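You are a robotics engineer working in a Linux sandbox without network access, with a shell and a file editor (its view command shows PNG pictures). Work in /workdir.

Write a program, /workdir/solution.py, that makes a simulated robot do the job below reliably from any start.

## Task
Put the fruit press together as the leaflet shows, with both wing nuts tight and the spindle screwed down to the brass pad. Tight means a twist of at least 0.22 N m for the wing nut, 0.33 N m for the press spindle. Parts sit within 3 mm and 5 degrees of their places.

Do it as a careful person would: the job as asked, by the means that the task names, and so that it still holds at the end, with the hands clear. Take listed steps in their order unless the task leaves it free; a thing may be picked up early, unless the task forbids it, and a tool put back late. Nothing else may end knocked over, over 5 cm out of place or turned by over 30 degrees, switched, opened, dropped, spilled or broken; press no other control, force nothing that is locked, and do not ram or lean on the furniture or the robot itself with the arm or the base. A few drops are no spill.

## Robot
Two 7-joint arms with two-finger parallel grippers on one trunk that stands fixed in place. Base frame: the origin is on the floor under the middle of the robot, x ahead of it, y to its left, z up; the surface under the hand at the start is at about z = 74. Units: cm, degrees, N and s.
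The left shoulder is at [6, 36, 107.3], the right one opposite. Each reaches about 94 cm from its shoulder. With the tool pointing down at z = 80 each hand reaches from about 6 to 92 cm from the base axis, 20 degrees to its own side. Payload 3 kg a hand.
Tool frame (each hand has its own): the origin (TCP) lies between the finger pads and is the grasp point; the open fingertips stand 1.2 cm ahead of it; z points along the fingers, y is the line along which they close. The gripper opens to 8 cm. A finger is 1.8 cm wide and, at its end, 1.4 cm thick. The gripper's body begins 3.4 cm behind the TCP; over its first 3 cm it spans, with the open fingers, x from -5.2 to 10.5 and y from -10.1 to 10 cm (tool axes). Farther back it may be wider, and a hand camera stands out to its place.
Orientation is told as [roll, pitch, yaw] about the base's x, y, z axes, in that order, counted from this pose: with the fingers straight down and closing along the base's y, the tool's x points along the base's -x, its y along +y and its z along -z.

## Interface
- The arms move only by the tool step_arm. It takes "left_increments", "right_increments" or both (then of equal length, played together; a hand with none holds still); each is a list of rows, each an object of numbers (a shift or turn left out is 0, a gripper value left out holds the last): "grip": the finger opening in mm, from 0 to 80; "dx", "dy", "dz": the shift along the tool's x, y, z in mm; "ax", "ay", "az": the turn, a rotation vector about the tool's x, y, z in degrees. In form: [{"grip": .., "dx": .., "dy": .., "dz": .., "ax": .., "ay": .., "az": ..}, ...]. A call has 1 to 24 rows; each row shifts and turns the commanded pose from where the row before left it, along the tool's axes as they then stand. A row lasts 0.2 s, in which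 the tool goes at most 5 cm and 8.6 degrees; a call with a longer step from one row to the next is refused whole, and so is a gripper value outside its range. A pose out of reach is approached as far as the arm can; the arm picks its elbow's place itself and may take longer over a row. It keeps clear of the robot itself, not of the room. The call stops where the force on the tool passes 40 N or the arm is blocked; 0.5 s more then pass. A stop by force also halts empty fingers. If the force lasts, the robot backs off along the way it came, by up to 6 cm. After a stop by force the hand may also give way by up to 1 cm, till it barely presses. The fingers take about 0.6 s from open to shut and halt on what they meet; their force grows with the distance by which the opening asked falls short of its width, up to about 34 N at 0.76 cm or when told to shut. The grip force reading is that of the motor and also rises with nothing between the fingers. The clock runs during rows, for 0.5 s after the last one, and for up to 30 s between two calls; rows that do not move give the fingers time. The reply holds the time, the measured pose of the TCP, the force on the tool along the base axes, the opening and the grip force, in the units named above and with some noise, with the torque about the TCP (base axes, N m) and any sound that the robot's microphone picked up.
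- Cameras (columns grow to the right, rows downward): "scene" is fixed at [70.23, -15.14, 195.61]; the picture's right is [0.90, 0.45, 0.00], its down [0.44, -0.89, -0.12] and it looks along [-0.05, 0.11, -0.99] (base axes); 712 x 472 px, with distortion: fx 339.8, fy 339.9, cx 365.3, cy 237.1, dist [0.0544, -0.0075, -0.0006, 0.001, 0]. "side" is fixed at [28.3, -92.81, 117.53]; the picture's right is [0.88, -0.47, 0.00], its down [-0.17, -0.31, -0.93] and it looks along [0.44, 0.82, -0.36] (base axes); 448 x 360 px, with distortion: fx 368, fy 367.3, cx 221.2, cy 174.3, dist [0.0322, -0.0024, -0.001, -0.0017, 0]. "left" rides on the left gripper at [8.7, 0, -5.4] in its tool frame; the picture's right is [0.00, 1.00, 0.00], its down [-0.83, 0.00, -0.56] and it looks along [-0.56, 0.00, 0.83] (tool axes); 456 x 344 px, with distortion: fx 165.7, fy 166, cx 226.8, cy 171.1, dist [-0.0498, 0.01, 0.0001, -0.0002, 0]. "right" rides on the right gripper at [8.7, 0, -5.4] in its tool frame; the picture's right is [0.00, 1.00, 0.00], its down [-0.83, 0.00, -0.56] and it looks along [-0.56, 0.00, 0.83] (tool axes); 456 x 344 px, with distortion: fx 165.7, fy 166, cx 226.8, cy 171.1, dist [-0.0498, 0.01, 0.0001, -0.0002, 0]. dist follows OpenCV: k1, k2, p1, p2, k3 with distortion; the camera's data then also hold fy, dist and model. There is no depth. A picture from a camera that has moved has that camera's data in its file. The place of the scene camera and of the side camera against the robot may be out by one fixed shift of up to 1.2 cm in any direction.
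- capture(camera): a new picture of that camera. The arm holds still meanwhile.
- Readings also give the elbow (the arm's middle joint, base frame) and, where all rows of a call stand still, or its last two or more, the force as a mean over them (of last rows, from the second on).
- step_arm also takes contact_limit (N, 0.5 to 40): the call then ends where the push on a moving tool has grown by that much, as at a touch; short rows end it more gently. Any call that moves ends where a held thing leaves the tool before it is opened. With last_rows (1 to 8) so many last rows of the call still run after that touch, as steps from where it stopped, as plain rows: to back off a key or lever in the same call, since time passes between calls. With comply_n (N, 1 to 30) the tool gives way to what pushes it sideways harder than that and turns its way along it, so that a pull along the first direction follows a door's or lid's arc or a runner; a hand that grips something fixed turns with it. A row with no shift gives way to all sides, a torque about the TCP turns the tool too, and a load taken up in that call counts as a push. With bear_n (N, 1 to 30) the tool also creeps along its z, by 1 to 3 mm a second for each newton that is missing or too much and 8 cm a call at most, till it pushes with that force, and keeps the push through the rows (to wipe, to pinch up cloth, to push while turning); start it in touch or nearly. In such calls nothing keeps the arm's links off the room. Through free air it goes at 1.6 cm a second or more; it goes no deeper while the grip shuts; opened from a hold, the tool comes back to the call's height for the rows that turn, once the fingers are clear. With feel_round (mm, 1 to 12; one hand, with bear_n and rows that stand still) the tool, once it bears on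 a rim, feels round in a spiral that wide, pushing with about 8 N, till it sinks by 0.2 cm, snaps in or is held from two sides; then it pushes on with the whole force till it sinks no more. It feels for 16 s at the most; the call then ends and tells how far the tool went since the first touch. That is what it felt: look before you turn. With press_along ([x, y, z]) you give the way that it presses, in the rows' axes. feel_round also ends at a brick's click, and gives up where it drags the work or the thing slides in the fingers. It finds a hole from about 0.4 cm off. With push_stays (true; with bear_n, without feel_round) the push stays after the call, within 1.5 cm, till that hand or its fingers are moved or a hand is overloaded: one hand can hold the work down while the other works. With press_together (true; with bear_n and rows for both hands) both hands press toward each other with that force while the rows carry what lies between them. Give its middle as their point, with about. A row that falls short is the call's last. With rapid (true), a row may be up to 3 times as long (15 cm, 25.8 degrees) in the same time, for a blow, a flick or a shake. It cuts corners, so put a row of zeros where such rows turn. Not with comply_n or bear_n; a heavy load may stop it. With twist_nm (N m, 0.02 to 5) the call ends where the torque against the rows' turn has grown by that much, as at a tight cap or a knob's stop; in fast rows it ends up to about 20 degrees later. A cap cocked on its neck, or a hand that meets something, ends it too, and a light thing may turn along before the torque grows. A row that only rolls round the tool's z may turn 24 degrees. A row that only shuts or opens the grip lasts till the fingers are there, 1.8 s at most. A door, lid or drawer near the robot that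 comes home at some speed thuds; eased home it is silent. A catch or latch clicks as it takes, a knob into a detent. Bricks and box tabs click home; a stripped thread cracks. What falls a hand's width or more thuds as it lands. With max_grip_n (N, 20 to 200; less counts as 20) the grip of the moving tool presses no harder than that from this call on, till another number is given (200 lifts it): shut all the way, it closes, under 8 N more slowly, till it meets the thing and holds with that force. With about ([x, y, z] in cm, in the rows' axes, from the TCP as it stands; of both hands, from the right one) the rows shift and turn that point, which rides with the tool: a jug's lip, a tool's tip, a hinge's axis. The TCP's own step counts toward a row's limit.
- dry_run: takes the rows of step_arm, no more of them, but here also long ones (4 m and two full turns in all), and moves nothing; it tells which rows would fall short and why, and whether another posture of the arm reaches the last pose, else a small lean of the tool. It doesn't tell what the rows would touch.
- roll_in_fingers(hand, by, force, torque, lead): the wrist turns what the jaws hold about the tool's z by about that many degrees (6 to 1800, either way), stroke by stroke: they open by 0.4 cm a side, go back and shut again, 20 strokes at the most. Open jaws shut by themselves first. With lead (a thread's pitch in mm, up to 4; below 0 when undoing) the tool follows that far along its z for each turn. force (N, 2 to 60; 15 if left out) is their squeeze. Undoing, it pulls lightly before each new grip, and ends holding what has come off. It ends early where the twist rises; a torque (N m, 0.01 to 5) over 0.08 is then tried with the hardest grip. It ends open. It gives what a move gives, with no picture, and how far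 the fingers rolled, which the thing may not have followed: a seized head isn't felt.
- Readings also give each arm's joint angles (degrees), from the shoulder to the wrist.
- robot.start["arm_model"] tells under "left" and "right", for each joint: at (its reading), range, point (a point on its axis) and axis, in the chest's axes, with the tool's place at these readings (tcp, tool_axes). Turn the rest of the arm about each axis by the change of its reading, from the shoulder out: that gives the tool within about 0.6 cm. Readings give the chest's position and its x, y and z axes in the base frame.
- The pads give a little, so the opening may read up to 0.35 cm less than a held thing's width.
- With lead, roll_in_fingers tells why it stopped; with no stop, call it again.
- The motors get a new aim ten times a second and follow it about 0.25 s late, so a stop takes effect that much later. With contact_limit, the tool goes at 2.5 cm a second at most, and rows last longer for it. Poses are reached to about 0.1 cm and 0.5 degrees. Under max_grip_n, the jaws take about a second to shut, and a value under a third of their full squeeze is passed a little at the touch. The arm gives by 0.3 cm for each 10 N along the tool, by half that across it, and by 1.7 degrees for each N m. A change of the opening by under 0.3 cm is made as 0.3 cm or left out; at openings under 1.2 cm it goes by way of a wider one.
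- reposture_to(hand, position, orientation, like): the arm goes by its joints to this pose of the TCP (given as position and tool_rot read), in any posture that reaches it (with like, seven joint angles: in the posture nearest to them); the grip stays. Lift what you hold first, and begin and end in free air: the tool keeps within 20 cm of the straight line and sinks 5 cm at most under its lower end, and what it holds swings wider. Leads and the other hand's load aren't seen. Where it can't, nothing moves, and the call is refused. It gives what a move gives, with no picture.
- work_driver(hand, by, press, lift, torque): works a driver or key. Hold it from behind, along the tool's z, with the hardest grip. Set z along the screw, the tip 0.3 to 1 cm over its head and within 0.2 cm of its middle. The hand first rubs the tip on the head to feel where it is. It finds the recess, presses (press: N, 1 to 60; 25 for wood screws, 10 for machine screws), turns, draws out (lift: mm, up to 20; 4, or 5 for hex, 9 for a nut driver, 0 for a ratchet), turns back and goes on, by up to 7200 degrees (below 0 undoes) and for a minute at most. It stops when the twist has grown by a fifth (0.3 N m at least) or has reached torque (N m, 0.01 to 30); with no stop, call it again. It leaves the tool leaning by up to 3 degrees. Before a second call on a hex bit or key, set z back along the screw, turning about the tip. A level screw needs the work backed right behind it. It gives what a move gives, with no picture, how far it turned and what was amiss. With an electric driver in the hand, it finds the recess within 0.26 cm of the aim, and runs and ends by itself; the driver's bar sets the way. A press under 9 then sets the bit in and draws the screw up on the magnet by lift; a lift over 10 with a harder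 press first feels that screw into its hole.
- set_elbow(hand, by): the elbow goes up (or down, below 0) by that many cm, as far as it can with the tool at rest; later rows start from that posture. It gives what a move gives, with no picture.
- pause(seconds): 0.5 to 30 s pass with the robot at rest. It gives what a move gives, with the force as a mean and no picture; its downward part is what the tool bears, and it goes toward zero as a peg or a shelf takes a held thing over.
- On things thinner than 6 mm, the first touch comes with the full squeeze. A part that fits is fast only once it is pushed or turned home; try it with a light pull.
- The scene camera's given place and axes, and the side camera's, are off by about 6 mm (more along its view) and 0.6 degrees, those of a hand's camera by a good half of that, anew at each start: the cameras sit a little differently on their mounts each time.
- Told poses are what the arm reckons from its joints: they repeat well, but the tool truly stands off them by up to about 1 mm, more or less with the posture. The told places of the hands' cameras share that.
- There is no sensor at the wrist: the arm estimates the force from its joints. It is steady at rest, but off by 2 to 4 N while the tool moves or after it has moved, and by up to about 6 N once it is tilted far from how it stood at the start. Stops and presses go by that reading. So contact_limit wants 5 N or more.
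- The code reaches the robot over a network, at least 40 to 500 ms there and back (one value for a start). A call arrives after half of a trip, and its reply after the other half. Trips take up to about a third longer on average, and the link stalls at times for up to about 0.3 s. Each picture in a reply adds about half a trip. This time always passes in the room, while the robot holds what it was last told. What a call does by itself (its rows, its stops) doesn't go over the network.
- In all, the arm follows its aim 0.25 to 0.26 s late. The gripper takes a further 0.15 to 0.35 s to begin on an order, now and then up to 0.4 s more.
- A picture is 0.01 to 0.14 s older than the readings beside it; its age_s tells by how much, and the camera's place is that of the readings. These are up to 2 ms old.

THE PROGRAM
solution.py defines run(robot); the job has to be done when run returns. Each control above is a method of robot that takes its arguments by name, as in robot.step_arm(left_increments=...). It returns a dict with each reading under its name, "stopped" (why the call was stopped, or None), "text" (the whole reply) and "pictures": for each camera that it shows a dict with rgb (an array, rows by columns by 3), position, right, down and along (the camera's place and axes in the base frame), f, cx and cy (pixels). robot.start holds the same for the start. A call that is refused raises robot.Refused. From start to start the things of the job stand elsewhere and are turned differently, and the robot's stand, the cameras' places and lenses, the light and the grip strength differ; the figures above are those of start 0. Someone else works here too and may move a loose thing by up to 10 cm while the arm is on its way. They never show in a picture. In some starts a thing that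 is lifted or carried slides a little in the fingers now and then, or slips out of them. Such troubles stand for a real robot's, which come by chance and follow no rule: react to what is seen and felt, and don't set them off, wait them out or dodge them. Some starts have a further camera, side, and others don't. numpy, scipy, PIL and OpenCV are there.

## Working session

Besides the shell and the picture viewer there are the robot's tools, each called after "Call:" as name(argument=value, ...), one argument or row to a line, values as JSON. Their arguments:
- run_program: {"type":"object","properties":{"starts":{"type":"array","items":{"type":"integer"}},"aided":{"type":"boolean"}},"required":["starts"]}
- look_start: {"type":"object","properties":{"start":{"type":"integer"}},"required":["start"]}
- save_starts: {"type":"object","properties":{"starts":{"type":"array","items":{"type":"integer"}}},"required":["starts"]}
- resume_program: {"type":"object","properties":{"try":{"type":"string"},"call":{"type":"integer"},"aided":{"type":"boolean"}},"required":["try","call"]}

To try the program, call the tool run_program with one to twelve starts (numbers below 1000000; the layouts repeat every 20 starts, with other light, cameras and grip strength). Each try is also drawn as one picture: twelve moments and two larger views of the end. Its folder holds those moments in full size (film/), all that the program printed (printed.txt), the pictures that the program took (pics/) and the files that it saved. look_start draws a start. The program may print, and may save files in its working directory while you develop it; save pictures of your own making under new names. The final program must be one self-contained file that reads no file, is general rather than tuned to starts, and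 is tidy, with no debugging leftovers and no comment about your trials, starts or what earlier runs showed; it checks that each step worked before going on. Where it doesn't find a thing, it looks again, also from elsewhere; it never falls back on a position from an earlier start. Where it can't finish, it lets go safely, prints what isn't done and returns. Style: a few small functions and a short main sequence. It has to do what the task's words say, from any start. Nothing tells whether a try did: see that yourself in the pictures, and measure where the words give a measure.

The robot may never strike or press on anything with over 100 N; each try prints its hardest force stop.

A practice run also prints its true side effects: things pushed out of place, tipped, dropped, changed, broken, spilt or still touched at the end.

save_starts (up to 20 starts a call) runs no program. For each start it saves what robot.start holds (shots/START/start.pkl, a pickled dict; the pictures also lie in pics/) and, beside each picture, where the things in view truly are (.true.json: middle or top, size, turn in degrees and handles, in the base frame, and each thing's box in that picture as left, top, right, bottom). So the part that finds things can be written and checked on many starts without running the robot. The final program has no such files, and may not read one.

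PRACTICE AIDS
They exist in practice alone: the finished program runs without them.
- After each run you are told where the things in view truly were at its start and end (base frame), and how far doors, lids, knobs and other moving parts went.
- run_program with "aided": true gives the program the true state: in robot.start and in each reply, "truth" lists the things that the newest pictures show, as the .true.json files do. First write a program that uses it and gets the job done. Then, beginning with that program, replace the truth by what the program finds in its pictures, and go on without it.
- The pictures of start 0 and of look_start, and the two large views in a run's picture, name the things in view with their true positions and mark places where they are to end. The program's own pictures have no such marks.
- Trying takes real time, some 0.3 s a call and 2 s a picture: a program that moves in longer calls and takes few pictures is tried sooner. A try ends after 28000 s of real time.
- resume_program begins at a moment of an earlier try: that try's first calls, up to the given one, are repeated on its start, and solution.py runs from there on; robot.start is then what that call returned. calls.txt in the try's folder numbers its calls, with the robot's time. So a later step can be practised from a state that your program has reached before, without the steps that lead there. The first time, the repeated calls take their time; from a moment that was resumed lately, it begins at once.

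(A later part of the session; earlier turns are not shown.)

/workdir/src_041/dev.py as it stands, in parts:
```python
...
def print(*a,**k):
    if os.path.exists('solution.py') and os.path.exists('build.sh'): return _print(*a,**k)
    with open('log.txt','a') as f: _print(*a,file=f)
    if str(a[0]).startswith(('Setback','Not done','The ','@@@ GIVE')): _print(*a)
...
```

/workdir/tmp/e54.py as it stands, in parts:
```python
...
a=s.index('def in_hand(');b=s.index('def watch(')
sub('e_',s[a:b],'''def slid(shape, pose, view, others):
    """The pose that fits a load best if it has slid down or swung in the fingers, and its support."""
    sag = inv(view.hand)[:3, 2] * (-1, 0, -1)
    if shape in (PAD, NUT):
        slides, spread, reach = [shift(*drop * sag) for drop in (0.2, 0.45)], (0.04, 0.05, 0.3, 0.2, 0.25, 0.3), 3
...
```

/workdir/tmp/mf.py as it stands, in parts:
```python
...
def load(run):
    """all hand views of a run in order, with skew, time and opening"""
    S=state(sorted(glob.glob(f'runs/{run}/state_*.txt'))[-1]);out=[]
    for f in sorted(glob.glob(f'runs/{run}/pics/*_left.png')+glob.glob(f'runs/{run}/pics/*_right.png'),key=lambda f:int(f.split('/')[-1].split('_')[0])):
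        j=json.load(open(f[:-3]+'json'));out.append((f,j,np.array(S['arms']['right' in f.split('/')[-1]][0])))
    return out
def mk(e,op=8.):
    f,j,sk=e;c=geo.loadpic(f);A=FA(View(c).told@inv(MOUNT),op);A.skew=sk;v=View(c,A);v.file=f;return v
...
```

```bash
cd /workdir && cat src/b_view.py src/g_job.py
```

```text
# ---------------------------------------------------------------- pictures

MOUNT = np.array([[0, -0.8273, -0.5618, 8.65], [1, 0, 0, 0], [0, -0.5618, 0.8273, -5.35], [0, 0, 0, 1.0]])


class View:
    """One picture, with the camera that took it."""

    def __init__(self, picture, arm=None):
        self.arm, self.told = arm, np.eye(4)
        self.raw = picture, arm and (arm.pose.copy(), arm.opening, arm.side)  # dev
        axes = np.array([picture[key] for key in ("right", "down", "along")], float).T
        self.told[:3, :3], self.told[:3, 3] = Rotation.from_matrix(axes).as_matrix(), picture["position"]
        self.focal = np.array([picture["f"], picture.get("fy", picture["f"])])
        self.centre = np.array([picture["cx"], picture["cy"]])
        self.dist = np.array(picture.get("dist", np.zeros(5)), float)
        self.rgb = np.asarray(picture["rgb"], np.float32)
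        self.soft = cv2.GaussianBlur(self.rgb, (0, 0), 0.5)
        self.light = cv2.GaussianBlur((self.rgb / 255) ** 2.2, (0, 0), 0.5)
        self.hand = arm.pose.copy() if arm else None
        self.jaws = fingers(arm.opening) if arm else None

    @property
    def camera(self):
        return self.told @ self.arm.skew if self.arm else self.told

    def pixels(self, points, camera=None):
        seen = carry(inv(self.camera if camera is None else camera), points)
        x, y = (seen[:, :2] / np.maximum(seen[:, 2:], 0.5)).T
        r, (k1, k2, p1, p2, k3) = np.minimum(x * x + y * y, 4.0), self.dist
        gain = 1 + r * (k1 + r * (k2 + r * k3))
        bent = np.c_[x * gain + 2 * p1 * x * y + p2 * (r + 2 * x * x), y * gain + p1 * (r + 2 * y * y) + 2 * p2 * x * y]
        return bent * self.focal + self.centre

    def shows(self, points, others=()):
        """Which points lie in the picture, behind neither the hand nor the other (shape, pose) pairs."""
        eye, pixels = self.camera[:3, 3], self.pixels(points)
        shown = ((pixels > 4) & (pixels < np.array(self.rgb.shape[1::-1]) - 5)).all(1)
        shown &= carry(inv(self.camera), points)[:, 2] > 1
        if self.arm:
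            way = carry(inv(self.hand), points) - carry(inv(self.hand), eye)
            shown &= way[:, 2] > -0.36 * way[:, 0]
            others = [*others, (self.jaws, self.hand)]
        for shape, pose in others:
            shown &= ~shape.hides(carry(inv(pose), points), carry(inv(pose), eye), 0.15)
        return shown

    def profiles(self, image, pixels, normals, steps):
        side = np.c_[-normals[:, 1], normals[:, 0]]
        spots = (pixels[:, None, None] + steps[:, None, None] * normals[:, None, None]
                 + np.array([-0.8, 0, 0.8])[:, None] * side[:, None, None])
        return np.stack([map_coordinates(image[..., k], [spots[..., 1], spots[..., 0]], order=1, mode="nearest").mean(2)
                         for k in range(3)], -1)

    def snap(self, pixels, normals, dark, reach):
        """How far along its normal each point's nearest clear edge lies, and how strong it is."""
        steps = np.arange(-reach - 1.25, reach + 1.3, 0.25)
        profile = self.profiles(self.soft, pixels, normals, steps)
        change = profile[:, 6:] - profile[:, :-6]
        bright = (profile[:, 6:] + profile[:, :-6]).mean(2) / 2
        slope = np.where(dark[:, None], change.sum(2) / np.sqrt(3), norm(change, axis=2)) * np.sqrt(100 / (bright + 20))
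        peak = (slope[:, 1:-1] >= slope[:, :-2]) & (slope[:, 1:-1] >= slope[:, 2:])
        score = np.where(peak, slope[:, 1:-1] * np.exp(-0.5 * (steps[4:-4] / reach) ** 2), 0)
        found = steps[4:-4][score.argmax(1)]
        steps = np.arange(-1.75, 1.8, 0.25)
        profile = self.profiles(self.light, pixels + found[:, None] * normals, normals, steps)
        slope = (np.diff(profile, axis=1) * (profile[:, -4] - profile[:, 3])[:, None]).sum(2)
        slope = np.maximum(slope - 0.3 * slope.max(1, keepdims=True), 0) + 1e-12
        return found + slope @ (steps[1:] - 0.125) / slope.sum(1), score.max(1)

    def match(self, shape, pose, reach, others):
        """The shape's visible edge points, their normals in the picture, and where and how clearly they show."""
        edges = shape.edges(carry(inv(pose), self.camera[:3, 3]))
        edges = edges[self.shows(carry(pose, edges[:, :3]), others)]
        pixels = self.pixels(carry(pose, edges[:, :3]))
        along = self.pixels(carry(pose, edges[:, :3] + 0.01 * edges[:, 3:6])) - pixels
        normals = np.c_[-along[:, 1], along[:, 0]] / norm(along, axis=1)[:, None]
        found, strength = self.snap(pixels, normals, edges[:, 6] > 0, reach)
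        weight = np.clip((strength - 6) / 20, 0, 1) * np.where(edges[:, 6] > 0, 1.5, 1.0)
        return edges[:, :3], normals, pixels + found[:, None] * normals, weight


def solve(misfit, weight, start, spread, tolerance):
    """Robust Gauss-Newton steps, with the unknowns drawn toward zero within their spread."""
    x, free = start.copy(), np.flatnonzero(spread)
    error = misfit(x)
    slope = np.stack([(misfit(x + 1e-3 * np.eye(len(x))[k]) - error) / 1e-3 for k in free], 1)
    for widen in (3, 2, 1, 1, 1):
        now = error + slope @ (x - start)[free]
        trust = weight / (1 + (now / (tolerance * widen)) ** 2) / (2.5 * tolerance) ** 2
        stiffness = slope.T * trust @ slope + np.diag(spread[free] ** -2.0)
        x[free] -= np.linalg.solve(stiffness, slope.T @ (trust * now) + x[free] / spread[free] ** 2)
    return x


STANDING = (1.5, 1.5, 0.04, 0, 0, 10)
SKEW = (0.4, 0.4, 0.4, 0.5, 0.5, 0.5)


def fit(shape, guess, views, spread=STANDING, reach=5, others=(), calibrate=False, pivot=None):
    """The pose at which the shape's edges meet those in the views, and the share of them that does.
    The spread counts in the axes of the pivot. With calibrate, the camera's error on its mount is found as well."""
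    arm, x = views[0].arm, np.zeros(12)
    pivot = guess if pivot is None else pivot
    rest = inv(pivot) @ guess
    spread = np.r_[spread, np.multiply(SKEW, calibrate)].astype(float)
    if calibrate:
        x[6:] = offset(np.eye(4), arm.skew)
    for radius in [*np.geomspace(reach, 1.5, 2 + int(reach / 1.3)), 1.5]:
        matches = [view.match(shape, pivot @ nudge(x) @ rest, radius, others) for view in views]
        weight = np.concatenate([match[3] for match in matches])
        if (weight > 0).sum() < 8:
            return guess, 0.0

        def misfit(x):
            pose, skew = pivot @ nudge(x) @ rest, nudge(x[6:])
            cameras = [view.told @ skew if calibrate else view.camera for view in views]
            return np.concatenate([((view.pixels(carry(pose, points), camera) - found) * normals).sum(1)
                                   for view, camera, (points, normals, found, _) in zip(views, cameras, matches)])

        x = solve(misfit, weight, x, spread, max(0.25, radius / 5))
        if calibrate:
            arm.skew = nudge(x[6:])
    return pivot @ nudge(x) @ rest, np.mean((abs(misfit(x)) < 0.8) & (weight > 0.1))


def best(results):
    """Of several poses with their scores, the best."""
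    return max(results, key=lambda result: result[1], default=(None, 0))


def outdoes(shape, pose, rival, view, others):
    """Whether a picture bears out a pose far better than a rival, at those edges where the two differ."""
    def share(pose, rival):
        points, normals, found, weight = view.match(shape, pose, 1.5, others)
        pixels = view.pixels(carry(pose, points))
        own = abs(((view.pixels(carry(rival, points)) - pixels) * normals).sum(1)) > 1.3
        shown = (abs(((found - pixels) * normals).sum(1)) < 0.8) & (weight > 0.1)
        return (shown[own].sum() + 1) / (own.sum() + 2)

    return share(pose, rival) > share(rival, pose) + 0.5


# ---------------------------------------------------------------- the steps of the leaflet

def seat_ring(bench):
    bench.find(bench.ring)
    sight_rods(bench, bench.left)
    transfer(bench, bench.left, bench.ring, wall_grasps(6.15, 1.5, 2.2), bench.pan, turns(shift(z=FLOOR), 180),
             [ROD_TOP - FLOOR, SHOULDER - FLOOR])


def vacant(bench, base, seats):
    return [seat for seat in seats if all(apart(seat, stave.local) > 1.5 for stave in bench.staves if stave.base is base)]


def move_stave(bench, arm, stave, base, seats):
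    grasps = [Grasp(abs(x) + 0.02 * abs(pitch), tool((x, 0, 9.6 + 0.006 * abs(pitch)), yaw, pitch), 1.0, 1.6)
              for x in (0, 0.6, -0.6) for yaw in (0, 180) for pitch in (0, 7, -7, 15, -15, 26, -26, 36)]
    seats = [turn for seat in seats for turn in turns(seat, 180)]
    transfer(bench, arm, stave, grasps, base, seats, [1.6 if base is bench.ring else 2.0])


def seat_stave(bench, stave):
    """Fills the free socket farthest from the left arm; one beyond its reach by way of the right arm."""
    ring, left, right = bench.ring, bench.left, bench.right
    free = vacant(bench, ring, SOCKETS)
    goal = max(free, key=lambda socket: apart(ring.pose @ socket, shift(*left.shoulder)))
    try:
        move_stave(bench, left, stave, ring, [goal])
    except NoWay:
        shared = [socket for socket in free if right.stretch(ring.pose @ socket @ tool((0, 0, 20))) < -4]
        move_stave(bench, left, stave, ring, shared)
        move_stave(bench, right, stave, ring, [goal])


def seat_hoop(bench):
    transfer(bench, bench.right, bench.hoop, wall_grasps(6.1, 1.45, 2.1), bench.ring, turns(shift(z=9.15), 15), [1.25])


def seat_ram(bench):
    bench.find(bench.ram)
    middle = shift(*np.clip(off_centre(bench, bench.right, bench.ring), -0.12, 0.12)) @ bench.ring.pose
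    seats = turns(inv(bench.ring.pose) @ middle, 15)
    transfer(bench, bench.right, bench.ram, top_grasps(10.1, 3.8, 15), bench.ring, seats, [10.9, 2.0])


def centre_ram(bench):
    """The ram has much play in the ring: slides it to the middle if it stands off."""
    arm, ram = bench.right, bench.ram
    for _ in range(3):
        miss = off_centre(bench, arm, ram)
        if norm(miss) < 0.18:
            break
        grasp, middle = choose(bench, arm, ram, top_grasps(10.35, 3.8, 15, (0, 15, -15), 1.2), [shift(*miss) @ ram.pose])
        bench.travel(arm, over(grasp.on(ram.pose), 3), grip=grasp.width + grasp.play)
        arm.go(grasp.on(ram.pose), pace=1)
        arm.grip(0)
        arm.go(shift(*miss) @ arm.aim)
        ram.put(middle, ram.base)
        release(arm, grasp.play)


def seat_pad(bench):
    grasps = top_grasps(2.2, 2.35, 15, (0, 15, -15, 25))
    transfer(bench, bench.right, bench.pad, grasps, bench.ram, turns(shift(z=10.1), 15), [0.7])


def seat_bar(bench):
    bench.find(bench.bar)
    try:
        centre_ram(bench)
    except NoWay:
        print("The ram stands a little off the middle, and the fingers cannot get at it.")
    transfer(bench, bench.right, bench.bar, top_grasps(1.5, 3.2, 180, (0,), 2.0), bench.pan, turns(shift(z=SHOULDER), 180),
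             [ROD_TOP - SHOULDER])


def fasten_nut(bench, nut, rod):
    top = rod @ shift(z=ROD_TOP - SHOULDER)
    arm = bench.right if bench.right.stretch(bench.bar.pose @ top @ tool((0, 0, 6))) < -1 else bench.left
    fasten(bench, arm, nut, top_grasps(1.5, 1.7, 180, (0,), 1.9), top, 0.15, 1.0, 0)


def stand_spindle(bench):
    """Takes the spindle by its shaft and stands it in the block, from where it can be taken by its head."""
    arm, block = bench.right, bench.block
    grasps = [Grasp(cost, frame(yaw=roll) @ inv(LYING) @ tool((2.7, 0, 1.6), 0, pitch), 1.3, 1.6)
              for cost, pitch in ((0, -20), (0.3, -13))
              for roll in ((0,) if bench.spindle.rest is LYING else (0, 20, -20, 180, 160, 200))]
    seat = fetch(bench, arm, bench.spindle, grasps, block, turns(shift(z=0.6), 15))
    bench.travel(arm, up(block.pose @ seat, 3) @ inv(arm.held) @ shift(z=-7))
    bench.sight(block, [arm.look()], 6, (SPINDLE, arm.pose @ arm.held))
    insert(bench, arm, block, seat, [3.0])


def fasten_spindle(bench):
    arm, spindle, grasps = bench.right, bench.spindle, [Grasp(0, tool((0, 0, 7.9), yaw), 2.35, 2.0) for yaw in (90, 270)]
    bench.find(spindle)
    if not handy(bench, arm, spindle, grasps, spindle.pose, np.inf):
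        stand_spindle(bench)
    fasten(bench, arm, spindle, grasps, shift(z=1.2), 0.4, 1.7, 2.0)


# ---------------------------------------------------------------- setbacks

def ways_to_rest(thing):
    """Groups of poses in which a fallen thing may be let go on the table, the best first.
    A squat thing drops upright from a lean, and a nut also from the tip of a wing."""
    def leaning(angle, *yaws):
        return [grounded(thing.shape, frame(pitch=angle) @ frame(yaw=yaw + half)) for yaw in yaws for half in (0, 180)]

    groups = {PAD: [leaning(20, 0) + leaning(160, 0), leaning(35, 0) + leaning(145, 0)], STAVE: [leaning(90, 0, 90)],
              NUT: [leaning(25, 90, 70, 110), leaning(90, 0), leaning(90, 10, -10)]}
    return [[rest, rest @ thing.twin] for rest in thing.rests] + groups.get(thing.shape, [])


def rescues(bench, thing):
    """Grasps for a fallen thing and places to take it to, the best first. Last, a small thing is just moved into the open."""
    for rests in ways_to_rest(thing):
        yield pinches(thing), [place for place in bench.free_places(thing, rests)
                               if thing.marks or strain(bench.left, tool(carry(place, STAVE.middle) + (0, 0, 5)), 12) < 0.6]
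    if thing.shape in (NUT, PAD):
        places = bench.free_places(thing, [grounded(thing.shape, thing.pose)], 9)
        yield grabs(thing), [place for place in places if apart(place, thing.pose) > 8]


def retrieve(bench, thing):
    """Looks for a thing that has fallen and brings it a step nearer to standing on the table.
    What could be mistaken for it is made sure of first."""
    for nut in bench.nuts:
        if thing in bench.nuts and not nut.askew:
            with contextlib.suppress(Setback):
                bench.find(nut)
    if not bench.search(thing) or not thing.askew:
        return
    print("  lies", thing.name, six(thing.pose @ shift(*thing.shape.middle)))  # dev
    movable = [stave for stave in bench.staves if stave.base and bench.ring.base and not bench.hoop.base]
    arms = sorted(bench.arms, key=lambda arm: arm is not bench.nearer(thing))
    for ignored, (grasps, places), arm in itertools.product(([], movable), rescues(bench, thing), arms):
        try:
            grasp, place = choose(bench, arm, thing, grasps, places, ignored)
        except NoWay:
            continue
        staves = in_the_way(grasp.on(thing.pose), grasp.width + grasp.play, ignored)
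        print("  in the way", len(staves))  # dev
        if staves:
            return clear_away(bench, staves)
        take(bench, arm, thing, grasp)
        return set_down(bench, arm, place)
    raise NoWay(f"no way to pick up the fallen {thing.name}")


def clear_away(bench, staves):
    """Moves staves from the rack to the ring, or from the ring back to the rack."""
    for stave in staves:
        if stave.base is bench.rack:
            seat_stave(bench, stave)
        else:
            move_stave(bench, bench.left, stave, bench.rack, vacant(bench, bench.rack, SLOTS))


def unload(bench, arm):
    """Puts the load on a free place; failing that, lowers it where it is until it touches and lets go."""
    def cost(place):
        hand = place @ inv(arm.held)
        return strain(arm, hand, 16) + crowding(bench, arm, hand, arm.opening + 1.6, thing, place)

    thing = arm.load
    with contextlib.suppress(Setback):
        stuck = arm.move(up(arm.aim, 3), pace=0.5, contact_limit=15)
        place = min(bench.free_places(thing, thing.rests), key=cost, default=None)
        if not stuck and place is not None and cost(place) < np.inf:
            set_down(bench, arm, place)
            thing.askew = True
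    if arm.load:
        thing.lose(arm.pose[:2, 3])
        arm.load = None
        arm.move(up(arm.aim, TABLE + 1.6 - arm.aim[2, 3]), pace=0.5, contact_limit=7)
        thing.lay(arm.pose @ arm.held, askew=True)
        release(arm, 2)


def recover(bench):
    """Frees the hands, and takes no place for granted any more."""
    for arm in bench.arms:
        if arm.busy: snapshot(View(arm.robot.capture(camera=arm.side)["pictures"][arm.side], arm), [], "setback")  # dev
        try:
            if arm.load:
                unload(bench, arm)
            elif arm.busy:
                arm.move(arm.within_reach(up(arm.aim, 3), 0.3), pace=1, grip=min(8, arm.opening + 2))
        except Setback as setback:
            print(f"Setback: {setback}.")
    for thing in bench.things:
        thing.sure = False


# ---------------------------------------------------------------- the job

def steps(bench):
    """What is still to do, first things first."""
    if bench.top is None:
        yield "the survey of the table", Bench.survey
    for arm, thing in ((bench.right, bench.bar), (bench.left, bench.ring)):
        if not arm.calibrated:
            yield f"the check of the {arm.side} camera", Bench.calibrate, arm, thing
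    for thing in bench.things:
        if thing.askew:
            yield f"picking up the {thing.name}", retrieve, thing
    if not bench.ring.base:
        yield "the ring", seat_ring
    for stave in sorted(bench.staves, key=lambda stave: (bool(stave.base), stave.pose[1, 3])):
        if stave.base is not bench.ring:
            yield "the staves", seat_stave, stave
    for thing, step in ((bench.hoop, seat_hoop), (bench.ram, seat_ram), (bench.pad, seat_pad), (bench.bar, seat_bar)):
        if not thing.base:
            yield f"the {thing.name}", step
    nuts = sorted((nut for nut in bench.nuts if not nut.base),
                  key=lambda nut: np.inf if nut.local is None else nut.pose[1, 3] - nut.pose[0, 3])
    rods = [rod for rod in RODS if all(apart(rod, nut.local) > 5 for nut in bench.nuts if nut.base)]
    for nut, rod in zip(nuts, sorted(rods, key=lambda rod: (bench.bar.pose @ rod)[1, 3])):
        yield "the wing nuts", fasten_nut, nut, rod
    if bench.spindle.base is not bench.bar:
        yield "the spindle", fasten_spindle


def run(robot):
    bench, setbacks = Bench(robot), collections.Counter()
    for _ in range(150):
        name, step, *args = next(steps(bench), (None, None))
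        progress = sum(thing.base in (bench.pan, bench.ring, bench.ram, bench.bar) for thing in bench.things)
        if not step or setbacks[progress] >= 10:
            break
        print("#####", step.__name__); bench.left.send([{}]); dump(bench)  # dev
        try:
            step(bench, *args)
        except (Setback, ArithmeticError, ValueError) as setback:
            if not isinstance(setback, Setback): import traceback; print("Setback BUG", traceback.format_exc())  # dev
            print(f"Setback with {name}: {setback}.")
            setbacks[progress] += 1
            recover(bench)
    with contextlib.suppress(Setback):
        bench.park(bench.left if bench.left.busy else bench.right)
    print(f"Not done: {name} and all that follows." if step else "The press is together.")
```

```bash
cd /workdir && cat tmp/mf.py tmp/t72.py tmp/t78.py src/dev.py; python3 tmp/t78.py 043_start310 60 | head -80; cat runs/043_start310/printed.txt | head -60
```

```text
from sl import *
import sl,json,re,warnings;warnings.simplefilter("ignore")
from scipy.optimize import least_squares
print=sl._print
def load(run):
    """all hand views of a run in order, with skew, time and opening"""
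    S=state(sorted(glob.glob(f'runs/{run}/state_*.txt'))[-1]);out=[]
    for f in sorted(glob.glob(f'runs/{run}/pics/*_left.png')+glob.glob(f'runs/{run}/pics/*_right.png'),key=lambda f:int(f.split('/')[-1].split('_')[0])):
        j=json.load(open(f[:-3]+'json'));out.append((f,j,np.array(S['arms']['right' in f.split('/')[-1]][0])))
    return out
def mk(e,op=8.):
    f,j,sk=e;c=geo.loadpic(f);A=FA(View(c).told@inv(MOUNT),op);A.skew=sk;v=View(c,A);v.file=f;return v
def hand(e):
    j=e[1];T=np.eye(4);T[:3,:3]=np.array([j[k] for k in('right','down','along')]).T;T[:3,3]=j['position'];return T@inv(MOUNT)
def pfit(make,p0,groups,spread,reaches=(4,3,2,2,1.5),pw=3):
    """groups: [views,pose,others]"""
    p=np.array(p0,float);poses=[g[1] for g in groups];sp=np.array(spread,float);fr=np.flatnonzero(sp)
    for r in reaches:
        sh=make(p);M=[[v.match(sh,P,r,g[2]) for v in g[0]] for g,P in zip(groups,poses)]
        # sensitivity of edge points to the parameters: signed distance change
        def res(x,final=False):
            q=x[:len(p)];s2=make(q);out=[]
            for k,(g,P) in enumerate(zip(groups,poses)):
                d=np.zeros(6);d[fr]=x[len(p)+k*len(fr):][:len(fr)];Q=P@nudge(d)
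                for v,(pts,nrm,found,w) in zip(g[0],M[k]):
                    if not len(pts):continue
                    e=s2.edges(carry(inv(Q),v.camera[:3,3]));i=cKDTree(e[:,:3]).query(pts)[1];a=e[i,:3];t=e[i,3:6];a=a+t*((pts-a)*t).sum(1)[:,None]
                    out.append(((v.pixels(carry(Q,a))-found)*nrm).sum(1)*np.sqrt(w))
                out.append(d[fr]/sp[fr])
            return np.concatenate(out+[(q-p0)*pw])
        x0=np.r_[p,np.zeros(len(fr)*len(groups))];e0=res(x0)
        J=np.stack([(res(x0+.02*np.eye(len(x0))[k])-res(x0-.02*np.eye(len(x0))[k]))/.04 for k in range(len(x0))],1);J=np.clip(J,-60,60)
        x=x0+least_squares(lambda d:e0+J@d,0*x0,loss='cauchy',f_scale=.4).x
        for k in range(len(groups)):
            d=np.zeros(6);d[fr]=x[len(p)+k*len(fr):][:len(fr)];poses[k]=poses[k]@nudge(d)
        p=x[:len(p)]
    sh=make(p);print(np.round(p,3).tolist(),[round(fit(sh,P,g[0],np.maximum(sp,0)*.01,2,g[2])[1],2) for g,P in zip(groups,poses)])
    return p,poses
def timed(run):
    """hand views with the robot's time"""
    T=[float(re.search(r'([\d.]+) s',l).group(1)) for l in open(f'runs/{run}/calls.txt') if 'capture' in l]
    E=load(run)[2:];assert len(T)==len(E),(len(T),len(E));return list(zip(T,E))
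from t70 import *
def bundle(groups,A,prior=.5):
    """groups: (shape,pose,views,others); common skew"""
    poses=[g[1] for g in groups];x=np.zeros(6+4*len(groups));x[:6]=offset(np.eye(4),A.skew)
    sp=np.r_[.4,.4,.4,prior,prior,prior,np.tile([1.5,1.5,.04,10],len(groups))]
    P=lambda x,k:poses[k]@nudge(np.r_[x[6+4*k:9+4*k],0,0,x[9+4*k]])
    for r in (4,3,2,1.5,1.5):
        M=[[v.match(g[0],P(x,k),r,g[3]) for v in g[2]] for k,g in enumerate(groups)]
        w=np.concatenate([m[3]*min(1,60/max(1,len(m[3])))*g[4] for Mk,g in zip(M,groups) for m in Mk])
        def mis(x):
            sk=nudge(x[:6])
            return np.concatenate([((v.pixels(carry(P(x,k),m[0]),v.told@sk)-m[2])*m[1]).sum(1) for k,g in enumerate(groups) for v,m in zip(g[2],M[k])])
        x=solve(mis,w,x,sp,max(.4,r/5));A.skew=nudge(x[:6])
    return x[:6]
def three(run):
    try: D=data(run)
    except Exception as ex: return run,repr(ex)
    B=fake_bench(D['S']);B2=fake_bench(D['S2']);pan=B2.pan.pose;pan=up(pan,TABLE-pan[2,3])
    V=[mk(e) for e in D['cal']];A=V[0].arm;s0=offset(np.eye(4),A.skew)
    O=[mk(e) for e in D['over']];R=[mk(e) for e in D['rods']];Q=[mk(e) for e in D['pan']]
    for v in V+O+R+Q:v.arm=A
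    g=B.ring.pose;g=up(g,TABLE-g[2,3])
    G=[(RING,g,V+O,B.near(g,B.ring),1),(PAN,pan,O+R+Q,[],1),(B.whole(B.rack),B.rack.pose,O,[],1)]
    x=bundle(G,A)
    y=bundle([G[0]],A)
    return run,np.array([s0,x,y])
if __name__=='__main__':
    R=mp.Pool(4).map(three,runs);ok=[]
    for r,x in R:
        if isinstance(x,str): print(r,x)
        else:
            ok.append(x);print(r,x[0,3:],x[1,3:],x[2,3:],(x[1]-x[0])[:3])
    ok=np.array(ok);print('std');print(ok.std(0));print('mean');print(ok.mean(0));print((ok[:,0]-ok[:,1]).std(0),(ok[:,2]-ok[:,1]).std(0))
    for k in range(3,6): print(np.polyfit(ok[:,0,k],ok[:,1,k],1),np.corrcoef(ok[:,0,k],ok[:,1,k])[0,1])
from mf import *
run=sys.argv[1]
fs=sorted(glob.glob(f'runs/{run}/pics/*_left.png')+glob.glob(f'runs/{run}/pics/*_right.png'),key=lambda f:int(f.split('/')[-1].split('_')[0]))
for i,f in enumerate(fs[:int(sys.argv[2])]):
    j=json.load(open(f[:-3]+'json'));print(i,f.split('/')[-1],j['position'],np.round(six(hand((f,j,0))@DOWN)[3:]))


# ---- development helpers
import pickle, time, os
np.set_printoptions(precision=2, suppress=True, linewidth=200)
_print=print
def print(*a,**k):
    if os.path.exists('solution.py') and os.path.exists('build.sh'): return _print(*a,**k)
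    with open('log.txt','a') as f: _print(*a,file=f)
    if str(a[0]).startswith(('Setback','Not done','The ','@@@ GIVE')): _print(*a)
def six(T): return np.r_[T[:3,3],Rotation.from_matrix(T[:3,:3]).as_euler('xyz',degrees=True)]
def show(A,t=''):
    r=A.reply
    print(t,'t=%.1f'%r['clock'],six(A.pose@DOWN),'F',A.force,'T',A.torque,'open',A.opening,r[A.side+'_finger_force'],(r['stopped'] or '')[:60],
          {k:v for k,v in r.items() if not k.startswith(('left','right','chest')) and k not in('text','pictures','clock','stopped','truth') and not k.startswith('stopped')} or '')
def overlay(view,items,scale=3,crop=True,others=()):
    im=cv2.resize(np.clip(255*(view.rgb/255)**.75,0,255).astype(np.uint8)[:,:,::-1],None,fx=scale,fy=scale,interpolation=cv2.INTER_CUBIC);al=[]
    for shape,pose in items:
        e=shape.edges(carry(inv(pose),view.camera[:3,3]));P=carry(pose,e[:,:3]);P=P[view.shows(P,others)]
        uv=view.pixels(P);al.append(uv)
        for u,v in (uv+.5)*scale-.5: cv2.circle(im,(int(round(u)),int(round(v))),1,(0,255,0),-1)
    uv=np.vstack(al) if al else []
    if crop and len(uv):
        a=np.clip(uv.min(0)-14,0,None).astype(int)*scale;b=(uv.max(0)+14).astype(int)*scale;im=im[a[1]:b[1],a[0]:b[0]]
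    return im
def save(name,view,items,**k): cv2.imwrite(name+'.png',overlay(view,items,**k))
def lit(T): return 'np.array(%s)'%np.round(T,6).tolist()
SHOT=itertools.count()
def snapshot(view,items,tag):
    n=next(SHOT);cv2.imwrite('s%03d_%s.jpg'%(n,tag),overlay(view,items,scale=2,crop=False));print('    [s%03d]'%n)
def state_of(B):
    ix=lambda t:B.things.index(t) if t else None
    L=lambda m:None if m is None else np.asarray(m).tolist()
    return dict(things=[(ix(t.base),L(t.local)) for t in B.things],extra=[(float(t.height),t.depth,t.sure,t.askew,[(ix(b),L(s),d) for b,s,d in t.seats]) for t in B.things],
            arms=[(L(a.skew),ix(a.load),L(a.held),a.busy,a.calibrated) for a in B.arms],top=L(B.top))
def dump(B):
    t=max(B.left.reply['clock'],B.right.reply['clock']);open('state_%05.0f.txt'%(t*10),'w').write('STATE='+repr(state_of(B))+'\n');print('=== state at',t)
def restore(B,S=None):
    S=S or STATE
    if S.get('top') and np.ndim(S['top'])==3 or not S.get('top'):
        S=dict(S);sw=lambda L:L[:7]+[L[8],L[7]]+L[9:];ix={7:8,8:7}
        S['things']=[(ix.get(b,b),l) for b,l in sw(S['things'])];S['extra']=[(*e[:4],[(ix.get(b,b),s,d) for b,s,d in e[4]]) if len(e)>3 else e for e in sw(S['extra'])]
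        S['arms']=[(s,ix.get(l,l),*r) for s,l,*r in S['arms']];S['top']=ConvexHull(np.array(S['top'])[:,0]).equations.tolist() if S.get('top') else None
    for t,(b,l) in zip(B.things,S['things']): t.base,t.local=None if b is None else B.things[b],None if l is None else np.array(l)
    for t,e in zip(B.things,S['extra']):
        t.height,t.depth,t.sure=e[:3]
        if len(e)>3: t.askew,t.seats=e[3],[(B.things[b],np.array(s),d) for b,s,d in e[4]]
    for a,(s,l,h,b,*c) in zip(B.arms,S['arms']): a.skew,a.load,a.held,a.busy,a.calibrated=np.array(s),None if l is None else B.things[l],None if h is None else np.array(h),b,(c or [True])[0]
    B.top=np.array(S['top']) if S.get('top') else None
SEARCH=itertools.count()
def keep_search(B,thing,views,at,score,pose):
    n=next(SEARCH);truth=views[-1].arm.reply.get('truth')
    pickle.dump(dict(state=state_of(B),thing=B.things.index(thing),views=[v.raw for v in views],at=at,truth=truth,pose=pose),open('search_%02d.pkl'%n,'wb'))
    if pose is None: return print('  search',n,'nothing')
    print('  search',n,round(score,2),six(pose@shift(*thing.shape.middle)))
    snapshot(views[-2],[(thing.shape,pose)],'search')
def verify_dev(B,arm,thing):
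    view=arm.look();snapshot(view,[(thing.shape,thing.pose)],'screwed')
0 000_left.png [51.66, 25.14, 113.92] [ 0.  0. -0.]
1 000_right.png [52.14, -27.87, 114.75] [-0.  0.  0.]
2 005_right.png [45.66, -43.97, 112.91] [-0. 20. -0.]
3 008_right.png [64.62, -41.96, 111.94] [-0. 12. -0.]
4 012_right.png [62.55, -12.02, 111.89] [-0. 12. -0.]
5 015_right.png [45.62, -12.07, 112.87] [ 0. 20. -0.]
6 020_left.png [45.74, 44.05, 113.04] [-0. 20. -0.]
7 024_left.png [64.68, 41.95, 112.13] [ 0. 12. -0.]
8 028_left.png [62.63, 12.01, 112.01] [-0. 12. -0.]
9 031_left.png [45.7, 12.0, 113.02] [-0. 20.  0.]
10 036_right.png [43.29, -37.93, 93.31] [ 0. 30. -3.]
11 040_right.png [32.94, -30.45, 91.71] [ -0. -10. -33.]
12 044_right.png [45.7, -44.01, 112.92] [-0. 20. -0.]
13 047_right.png [64.58, -42.04, 111.89] [ 0. 12.  0.]
14 051_right.png [62.53, -12.05, 111.89] [ 0. 12.  0.]
15 054_right.png [45.62, -12.05, 112.87] [ 0. 20. -0.]
16 059_right.png [53.21, -31.47, 93.34] [ 0. 30.  5.]
17 062_right.png [52.94, -31.88, 94.03] [ 0. 30.  5.]
18 067_right.png [50.77, -24.12, 87.58] [ -0.  -0. -65.]
19 072_right.png [43.76, -32.72, 84.21] [  0. -15.   5.]
20 076_right.png [56.56, -39.88, 87.5] [  0.  -0. 105.]
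21 081_left.png [45.68, 44.04, 113.07] [-0. 20. -0.]
22 084_left.png [64.71, 42.0, 112.07] [-0. 12.  0.]
23 088_left.png [62.75, 11.97, 112.11] [-0. 12.  0.]
24 091_left.png [45.74, 12.05, 112.99] [-0. 20. -0.]
25 096_left.png [65.18, 21.26, 93.39] [ -0.  27. -14.]
26 099_left.png [66.08, 21.09, 94.98] [ -0.  30. -14.]
27 103_left.png [62.59, 13.76, 88.48] [ 0.  0. 56.]
28 106_left.png [57.05, 23.26, 88.45] [  0. -15. -14.]
29 111_left.png [70.78, 28.47, 88.49] [  -0.    0. -114.]
30 117_right.png [59.45, -6.38, 103.14] [ 0. 30. 29.]
31 122_right.png [44.69, -5.01, 99.1] [  0. -10.  -1.]
32 128_left.png [61.1, 3.89, 100.49] [ -0.   0. -90.]
33 133_left.png [60.91, -14.45, 100.49] [   0.   -0. -133.]
34 139_left.png [65.32, 21.69, 93.42] [ -0.  27. -14.]
35 145_right.png [58.98, -6.42, 103.69] [ 0. 30. 29.]
36 148_right.png [44.22, -5.09, 99.76] [  0. -10.  -1.]
37 154_left.png [61.29, 4.12, 100.47] [ -0.  -0. -90.]
38 157_left.png [61.14, -14.39, 100.55] [   0.   -0. -132.]
39 163_left.png [65.3, 21.84, 93.46] [ -0.  27. -14.]
40 170_right.png [59.01, -6.43, 103.73] [ 0. 30. 29.]
41 173_right.png [44.2, -5.13, 99.78] [  0. -10.  -1.]
42 179_left.png [61.14, 4.08, 100.5] [  0.   0. -90.]
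43 183_left.png [61.0, -14.42, 100.45] [  -0.    0. -133.]
44 189_left.png [69.15, 31.7, 89.89] [  0.  -0. -64.]
45 192_left.png [69.16, 31.62, 83.95] [  0.  -0. -64.]
46 200_left.png [65.13, 4.4, 100.32] [  0.  -0. -78.]
47 203_left.png [64.99, 4.43, 99.15] [  0.  -0. -78.]
48 210_left.png [64.91, 4.47, 98.97] [  1.   1. -78.]
49 213_left.png [65.0, 3.16, 100.56] [ -0.   9. -77.]
50 216_left.png [65.02, 2.94, 100.85] [ -0.  11. -77.]
51 219_left.png [65.12, 2.99, 100.84] [ -0.  11. -77.]
52 225_left.png [65.18, 3.1, 100.68] [ -0.  11. -77.]
53 230_left.png [65.2, 3.18, 100.69] [  0.  11. -77.]
54 237_left.png [65.33, 3.29, 100.62] [  0.  11. -78.]
55 240_left.png [65.3, 2.18, 101.59] [  0.  17. -77.]
56 245_left.png [65.36, 2.24, 101.55] [ -0.  17. -77.]
57 250_left.png [65.29, 2.24, 101.54] [  0.  17. -77.]
58 256_left.png [65.3, 2.22, 101.57] [  0.  18. -77.]
59 262_left.png [65.29, 2.23, 101.49] [  1.  19. -77.]
Setback with the ring: the rods are not where they were.
Setback with the ring: the rods are not where they were.
Setback with the ring: the ring does not go in.
Setback with the ring: the rods are not where they were.
Setback with the ring: the rods are not where they were.
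Setback with the ring: the rods are not where they were.
Setback with the ring: the rods are not where they were.
Setback with the ring: the rods are not where they were.
Setback with the ring: the rods are not where they were.
Setback with the ring: the ring does not go in.
Not done: picking up the ring and all that follows.
```

```bash
cd /workdir && python3 - <<'E'
import cv2,numpy as np
d='runs/043_start310/pics/'
ims=[cv2.imread(d+n+'.png') for n in ('117_right','122_right','128_left','133_left','200_left','213_left')]
im=np.vstack([np.hstack(ims[:3]),np.hstack(ims[3:])])
cv2.imwrite('tmp/a.png',im);print(im.shape)
E
cat tmp/sl.py tmp/t70.py; ls runs/043_start310 | head -30; grep -n "TIPS\|POSTS\|^RIM\|^PAN\|^RING\|^BAR" src/a_geom.py
```

```text
(688, 1368, 3)
import sys,pickle,glob; sys.path.insert(0,'/workdir/tmp')
exec(''.join(open(f).read() for f in sorted(glob.glob('/workdir/src/[a-g]_*.py')))+open('/workdir/src/dev.py').read())
from mont import mont
__all__=[k for k in globals() if not k.startswith("__")]+["FA","survey_views","runviews","state","FakeRobot","fake_bench","load_search","geo"]
class FA:
    def __init__(s,pose,op): s.pose,s.opening,s.skew,s.side=pose,op,np.eye(4),""
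def survey_views(f):
    o,s=pickle.load(open(f,'rb')); return [View(p,FA(pose,op)) for _,pose,op,p in o],View(s)
import geo
def runviews(run,side,op=8.0,skew=None):
    A=FA(np.eye(4),op);out=[]
    if skew is not None: A.skew=np.array(skew)
    for f in sorted(glob.glob(f'runs/{run}/pics/*{side}.png'),key=lambda f:int(f.split('/')[-1].split('_')[0])):
        c=geo.loadpic(f);v=View(c);A.pose=v.told@inv(MOUNT);w=View(c,A);w.file=f;out.append(w)
    return out
def state(f):
    d={};exec(open(f).read(),d);return d['STATE']
class FakeRobot:
    class Refused(Exception): pass
    def __init__(s,start=2):
        s.start=pickle.load(open(f'/workdir/shots/{start}/start.pkl','rb'))
    def dry_run(s,**k): return {}
def fake_bench(S,start=2):
    B=Bench(FakeRobot(start));restore(B,S)
    if B.top is None:
        B.outline_top()
    for a in B.arms:a.busy=False
    return B
def load_search(f):
    d=pickle.load(open(f,'rb'));B=fake_bench(d['state']);V=[]
    for pic,(pose,op,side) in d['views']:
        A=B.left if side=='left' else B.right;A.pose,A.opening=pose,op;V.append(View(pic,A))
    return B,B.things[d['thing']],V,d
from mf import *
import sl,multiprocessing as mp
def data(run):
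    t=open(f'runs/{run}/log.txt').read()
    P=[(p.split('\n')[0],float(re.search(r'state at (\S+)',p).group(1)),p) for p in t.split('##### ')[1:]]
    T=timed(run);S=lambda tt:state('runs/%s/state_%05.0f.txt'%(run,tt*10))
    seg=lambda k,side:[e for tt,e in T if P[k][1]<tt<=P[k+1][1] and side in e[0].split('/')[-1]]
    out={}
    cal=[k for k,p in enumerate(P) if p[0]=='calibrate']
    kr=[k for k,p in enumerate(P) if p[0]=='seat_ring' and '  rods' in p[2]][0]
    out['cal']=seg(cal[-1],'left')[-4:];out['S']=S(P[cal[-1]+1][1])
    E=seg(kr,'left')
    out['S2']=S(P[kr+1][1])
    B=fake_bench(out['S2']);pan=B.pan.pose
    i=[i for i,e in enumerate(E) if min(norm(np.array(e[1]['position'])[:2]-(pan@r)[:2,3]) for r in RODS)<3 and abs(e[1]['position'][2]-100.3)<.3][0]
    out['rods']=E[i:i+2];out['pan']=[e for e in E[max(0,i-2):i]];out['after']=E[i+2:]
    out['over']=seg(0,'left')[:4]
    return out
def one(run):
    try: D=data(run)
    except Exception as ex: return run,repr(ex)
    B=fake_bench(D['S']);pan=fake_bench(D['S2']).pan.pose;res=[]
    for skew in ((.4,.4,.4,.5,.5,.5),(.4,.4,.4,.5,.5,0),(.4,.4,.4,.05,.05,.05),(.4,.4,.4,.03,.03,.015),(.4,.4,.4,0,0,0)):
        fit.__globals__['SKEW']=skew
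        V=[mk(e) for e in D['cal']];A=V[0].arm;A.skew=np.eye(4)
        for v in V:v.arm=A
        g=B.ring.pose;g=up(g,TABLE-g[2,3])
        pose,sup=fit(RING,g,V,reach=8,others=B.near(g,B.ring),calibrate=True)
        W=[mk(e) for e in D['pan']+D['rods']]
        for v in W:v.arm=A
        g=up(pan,TABLE-pan[2,3])
        p1,s1=fit(PAN,g,W[:-2],reach=6) if len(W)>2 else (g,0)
        p2,s2=fit(TIPS,g,W[-2:],reach=6)
        res.append(np.r_[offset(np.eye(4),A.skew),sup,offset(p1,p2)[[0,1,2,5]],s1,s2])
    return run,np.array(res)
runs=[r.split('/')[1] for r in sorted(glob.glob('runs/03[1-69]_start*')) if glob.glob(r+'/s000_rod.jpg')]
if __name__=='__main__':
    R=mp.Pool(4).map(one,runs);ok=[]
    for r,x in R:
        if isinstance(x,str): print(r,x)
        else: ok.append(x);print(r,x[:,10],x[:,12],x[0,3:6])
    ok=np.array(ok);print('rms');print(np.sqrt((ok**2).mean(0)));print('mean');print(ok.mean(0))
calls.txt
film
film.png
pics
printed.txt
solution.py
262:PAN = Shape([Tube(11.97, (2.5, 4.38), 11.5)]
267:RIM, POSTS = Shape(PAN.solids[:1]), Shape(PAN.solids[1:5])
268:TIPS = Shape([Tube(0.76, (SHOULDER - 0.11, SHOULDER - 0.1), pose=rod) for rod in RODS] + PAN.solids[3:5], drawn=2)
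269:RING = Shape([Tube(7.24, (0, 2.0), 5.08)] + [Tube(1.4, (0, 0.8), 0.8, rod) for rod in RODS],
276:BAR = Shape([Box(22.0, 3.2, (0, 1.6))],
```

View /workdir/tmp/a.png

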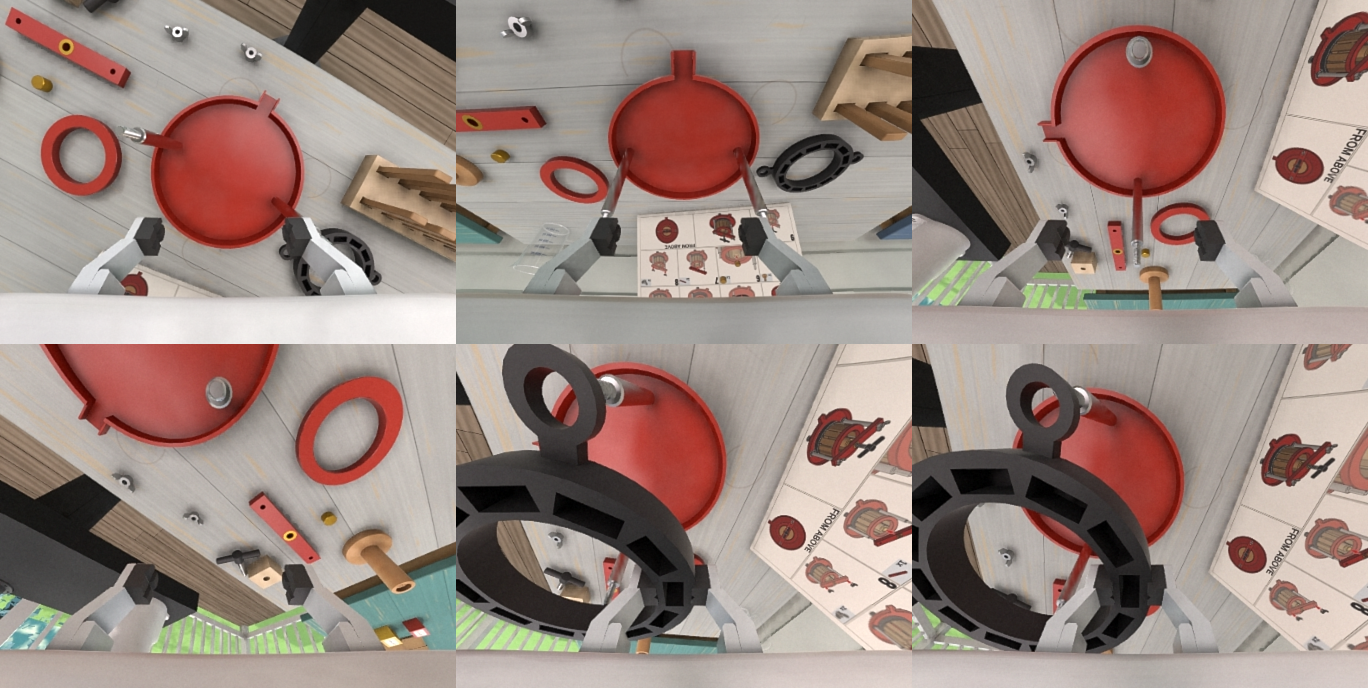

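```bash
cd /workdir && cat > tmp/t79.py <<'E'
from mf import *
import json
run='043_start310'
def V(n,A):
    f=f'runs/{run}/pics/{n}.png';v=mk((f,json.load(open(f[:-3]+'json')),np.eye(4)));v.arm=A;return v
T=json.load(open(glob.glob('shots/10/pics/*scene*.true.json')[0]))
if __name__=='__main__': print(T)
E
python3 tmp/t79.py | cut -c1-3000; sed -n 255,299p src/a_geom.py
```

```text
{'time_s': 0.0, 'things': [{'name': 'press pan', 'centre': [60.3, -5.0, 82.9], 'size': [23.8, 26.1, 17.8], 'yaw': -91.0, 'tilt': 0, 'foot_top_z': [74.0, 91.8], 'box': [278, 172, 400, 306]}, {'name': 'socket ring', 'centre': [67.6, 21.1, 75.0], 'size': [21.2, 14.5, 2.0], 'yaw': 101.0, 'tilt': 0, 'foot_top_z': [74.0, 76.0], 'box': [160, 167, 264, 240]}, {'name': 'oak stave', 'centre': [47.4, 41.5, 79.6], 'size': [2.4, 1.0, 10.0], 'yaw': -88.0, 'tilt': 0, 'foot_top_z': [74.6, 84.6]}, {'name': 'oak stave', 'centre': [47.6, 36.9, 79.6], 'size': [2.4, 1.0, 10.0], 'yaw': -88.0, 'tilt': 0, 'foot_top_z': [74.6, 84.6]}, {'name': 'oak stave', 'centre': [47.8, 32.3, 79.6], 'size': [2.4, 1.0, 10.0], 'yaw': -88.0, 'tilt': 0, 'foot_top_z': [74.6, 84.6]}, {'name': 'oak stave', 'centre': [48.0, 27.7, 79.6], 'size': [2.4, 1.0, 10.0], 'yaw': -88.0, 'tilt': 0, 'foot_top_z': [74.6, 84.6], 'box': [161, 298, 184, 306]}, {'name': 'oak stave', 'centre': [48.1, 23.1, 79.6], 'size': [2.4, 1.0, 10.0], 'yaw': -88.0, 'tilt': 0, 'foot_top_z': [74.6, 84.6], 'box': [179, 297, 207, 306]}, {'name': 'oak stave', 'centre': [48.3, 18.5, 79.6], 'size': [2.4, 1.0, 10.0], 'yaw': -88.0, 'tilt': 0, 'foot_top_z': [74.6, 84.6], 'box': [204, 296, 230, 305]}, {'name': 'oak stave', 'centre': [53.4, 41.7, 79.6], 'size': [2.4, 1.0, 10.0], 'yaw': -88.0, 'tilt': 0, 'foot_top_z': [74.6, 84.6], 'box': [79, 271, 113, 281]}, {'name': 'oak stave',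 'centre': [53.6, 37.1, 79.6], 'size': [2.4, 1.0, 10.0], 'yaw': -88.0, 'tilt': 0, 'foot_top_z': [74.6, 84.6], 'box': [104, 271, 136, 280]}, {'name': 'oak stave', 'centre': [53.8, 32.5, 79.6], 'size': [2.4, 1.0, 10.0], 'yaw': -88.0, 'tilt': 0, 'foot_top_z': [74.6, 84.6], 'box': [129, 270, 159, 279]}, {'name': 'oak stave', 'centre': [54.0, 27.9, 79.6], 'size': [2.4, 1.0, 10.0], 'yaw': -88.0, 'tilt': 0, 'foot_top_z': [74.6, 84.6], 'box': [154, 268, 182, 278]}, {'name': 'oak stave', 'centre': [54.1, 23.3, 79.6], 'size': [2.4, 1.0, 10.0], 'yaw': -88.0, 'tilt': 0, 'foot_top_z': [74.6, 84.6], 'box': [178, 267, 205, 277]}, {'name': 'oak stave', 'centre': [54.3, 18.7, 79.6], 'size': [2.4, 1.0, 10.0], 'yaw': -88.0, 'tilt': 0, 'foot_top_z': [74.6, 84.6], 'box': [203, 266, 228, 276]}, {'name': 'top hoop', 'centre': [71.5, -29.7, 74.7], 'size': [14.2, 14.2, 1.5], 'yaw': 168.0, 'tilt': 0, 'foot_top_z': [74.0, 75.5], 'box': [428, 146, 501, 218]}, {'name': 'beech ram', 'centre': [66.5, -55.5, 79.4], 'size': [9.7, 9.7, 10.8], 'yaw': 170.0, 'tilt': 0, 'foot_top_z': [74.0, 84.8], 'box': [570, 182, 628, 232]}]}
TABLE = 74.0
ROD, FLOOR, SHOULDER, ROD_TOP = 9.2, 3.0, 15.2, 17.8
RODS = [shift(x=side * ROD) for side in (1, -1)]
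SOCKETS = [frame(polar(6.0, angle, 0.4), angle - 90) for angle in range(15, 360, 30)]
SLOTS = [shift(4.6 * (k - 2.5), row, 0.6) for row in (3, -3) for k in range(6)]
ACROSS = frame(roll=90)

PAN = Shape([Tube(11.97, (2.5, 4.38), 11.5)]
            + [Tube(0.7, (FLOOR + 3, SHOULDER), pose=rod) for rod in RODS]
            + [Tube(0.4, (SHOULDER, ROD_TOP), pose=rod) for rod in RODS]
            + [Tube(0.7, (FLOOR, FLOOR + 3), pose=rod) for rod in RODS] + [Tube(11.5, (2.4, FLOOR))]
            + [Box(2.4, (side * 12, side * 14.3), (2.5, 4.0)) for side in (1, -1)], drawn=5)
RIM, POSTS = Shape(PAN.solids[:1]), Shape(PAN.solids[1:5])
TIPS = Shape([Tube(0.76, (SHOULDER - 0.11, SHOULDER - 0.1), pose=rod) for rod in RODS] + PAN.solids[3:5], drawn=2)
RING = Shape([Tube(7.24, (0, 2.0), 5.08)] + [Tube(1.4, (0, 0.8), 0.8, rod) for rod in RODS],
             [rectangle(2.48, 1.08, socket @ shift(z=1.6)) for socket in SOCKETS])
RACK = Shape([Box(27.85, 9.93, (0, 2.6))], [rectangle(2.65, 1.25, slot @ shift(z=2.0)) for slot in SLOTS])
STAVE = Shape([Box(2.32, 0.98, (0, 9.96))])
HOOP = Shape([Tube(7.14, (0, 1.43), 5.05)])
RAM = Shape([Tube(4.81, (0, 1.78)), Tube(1.9, (1.8, 10.8))], [circle(1.24, (0, 0, 10.8), 0.2)])
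PAD = Shape([Tube(1.18, (0, 1.52))])
BAR = Shape([Box(22.0, 3.2, (0, 1.6))],
            [circle(0.7, (0, 0, 1.6), 0.15)] + [circle(0.47, (side * ROD, 0, 1.6)) for side in (1, -1)])
WING = frame((1.33, 0, 1.33), pitch=-66) @ np.diag([1.33, 1, 0.67, 1]) @ ACROSS
NUT = Shape([Tube(0.88, (0, 1.2))] + [Tube(0.66, (-0.17, 0.17), pose=frame(yaw=yaw) @ WING) for yaw in (0, 180)],
            [circle(0.41, (0, 0, 1.2))])
BLOCK = Shape([Box(6.0, 6.0, (0, 3.6))], [circle(0.8, (0, 0, 3.6), 0.15)])
SPINDLE = Shape([Tube(0.72, (-4.93, 4.93), pose=shift(z=7.55) @ ACROSS), Tube(1.19, (6.5, 8.57)), Tube(0.66, (0.6, 6.5)),
                 Tube(0.5, (0, 0.6))])
LYING = frame((7.52, 0, 0.59), pitch=-84.8)
TUMBLED = [grounded(NUT, frame(pitch=pitch, roll=roll)) for pitch, roll in ((0, 0), (20, 90), (-20, 90), (0, 127))]
SHEET = Shape([Box((0, 0.3), 42, (0, 29.7), frame((0, 0, 0.45), pitch=30))])
LEAFLET = Shape([Box((-0.5, 1), 43, (0, 32.5), frame(pitch=30)), Box((0, 16), 43, (0, 0.5))])

PALM = Shape([Box(4.4, 20.4, (-7, -3.4)), Box(6.4, 20.4, (-11.5, -7)), Box((-5.2, -2), 3.2, (-8.6, -4.2)),
              Box((7.8, 11.3), 2.8, (-8.2, -4.2)), Box((2, 8), 1.2, (-9.5, -6.5)), Tube(4.5, (-22, -11.5)),
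              Box((-2, 7), (-9, 0), (-16, -11.5)), Tube(5.5, (-29, -22))])
FOREARM = Shape([Tube(5.6, (-12, 12)), Box((0, 20), 9, 22)])


@functools.lru_cache
def fingers(opening):
    layers = ((1.8, 0, 1.4, -0.7, 1.2), (2.1, 0.6, 2.2, -1.9, -0.7), (2.1, 0.6, 2.7, -3.5, -1.9))
    return Shape([Box(width, (side * (opening / 2 + inner), side * (opening / 2 + outer)), (back, front))
                  for side in (1, -1) for width, inner, outer, back, front in layers])
```

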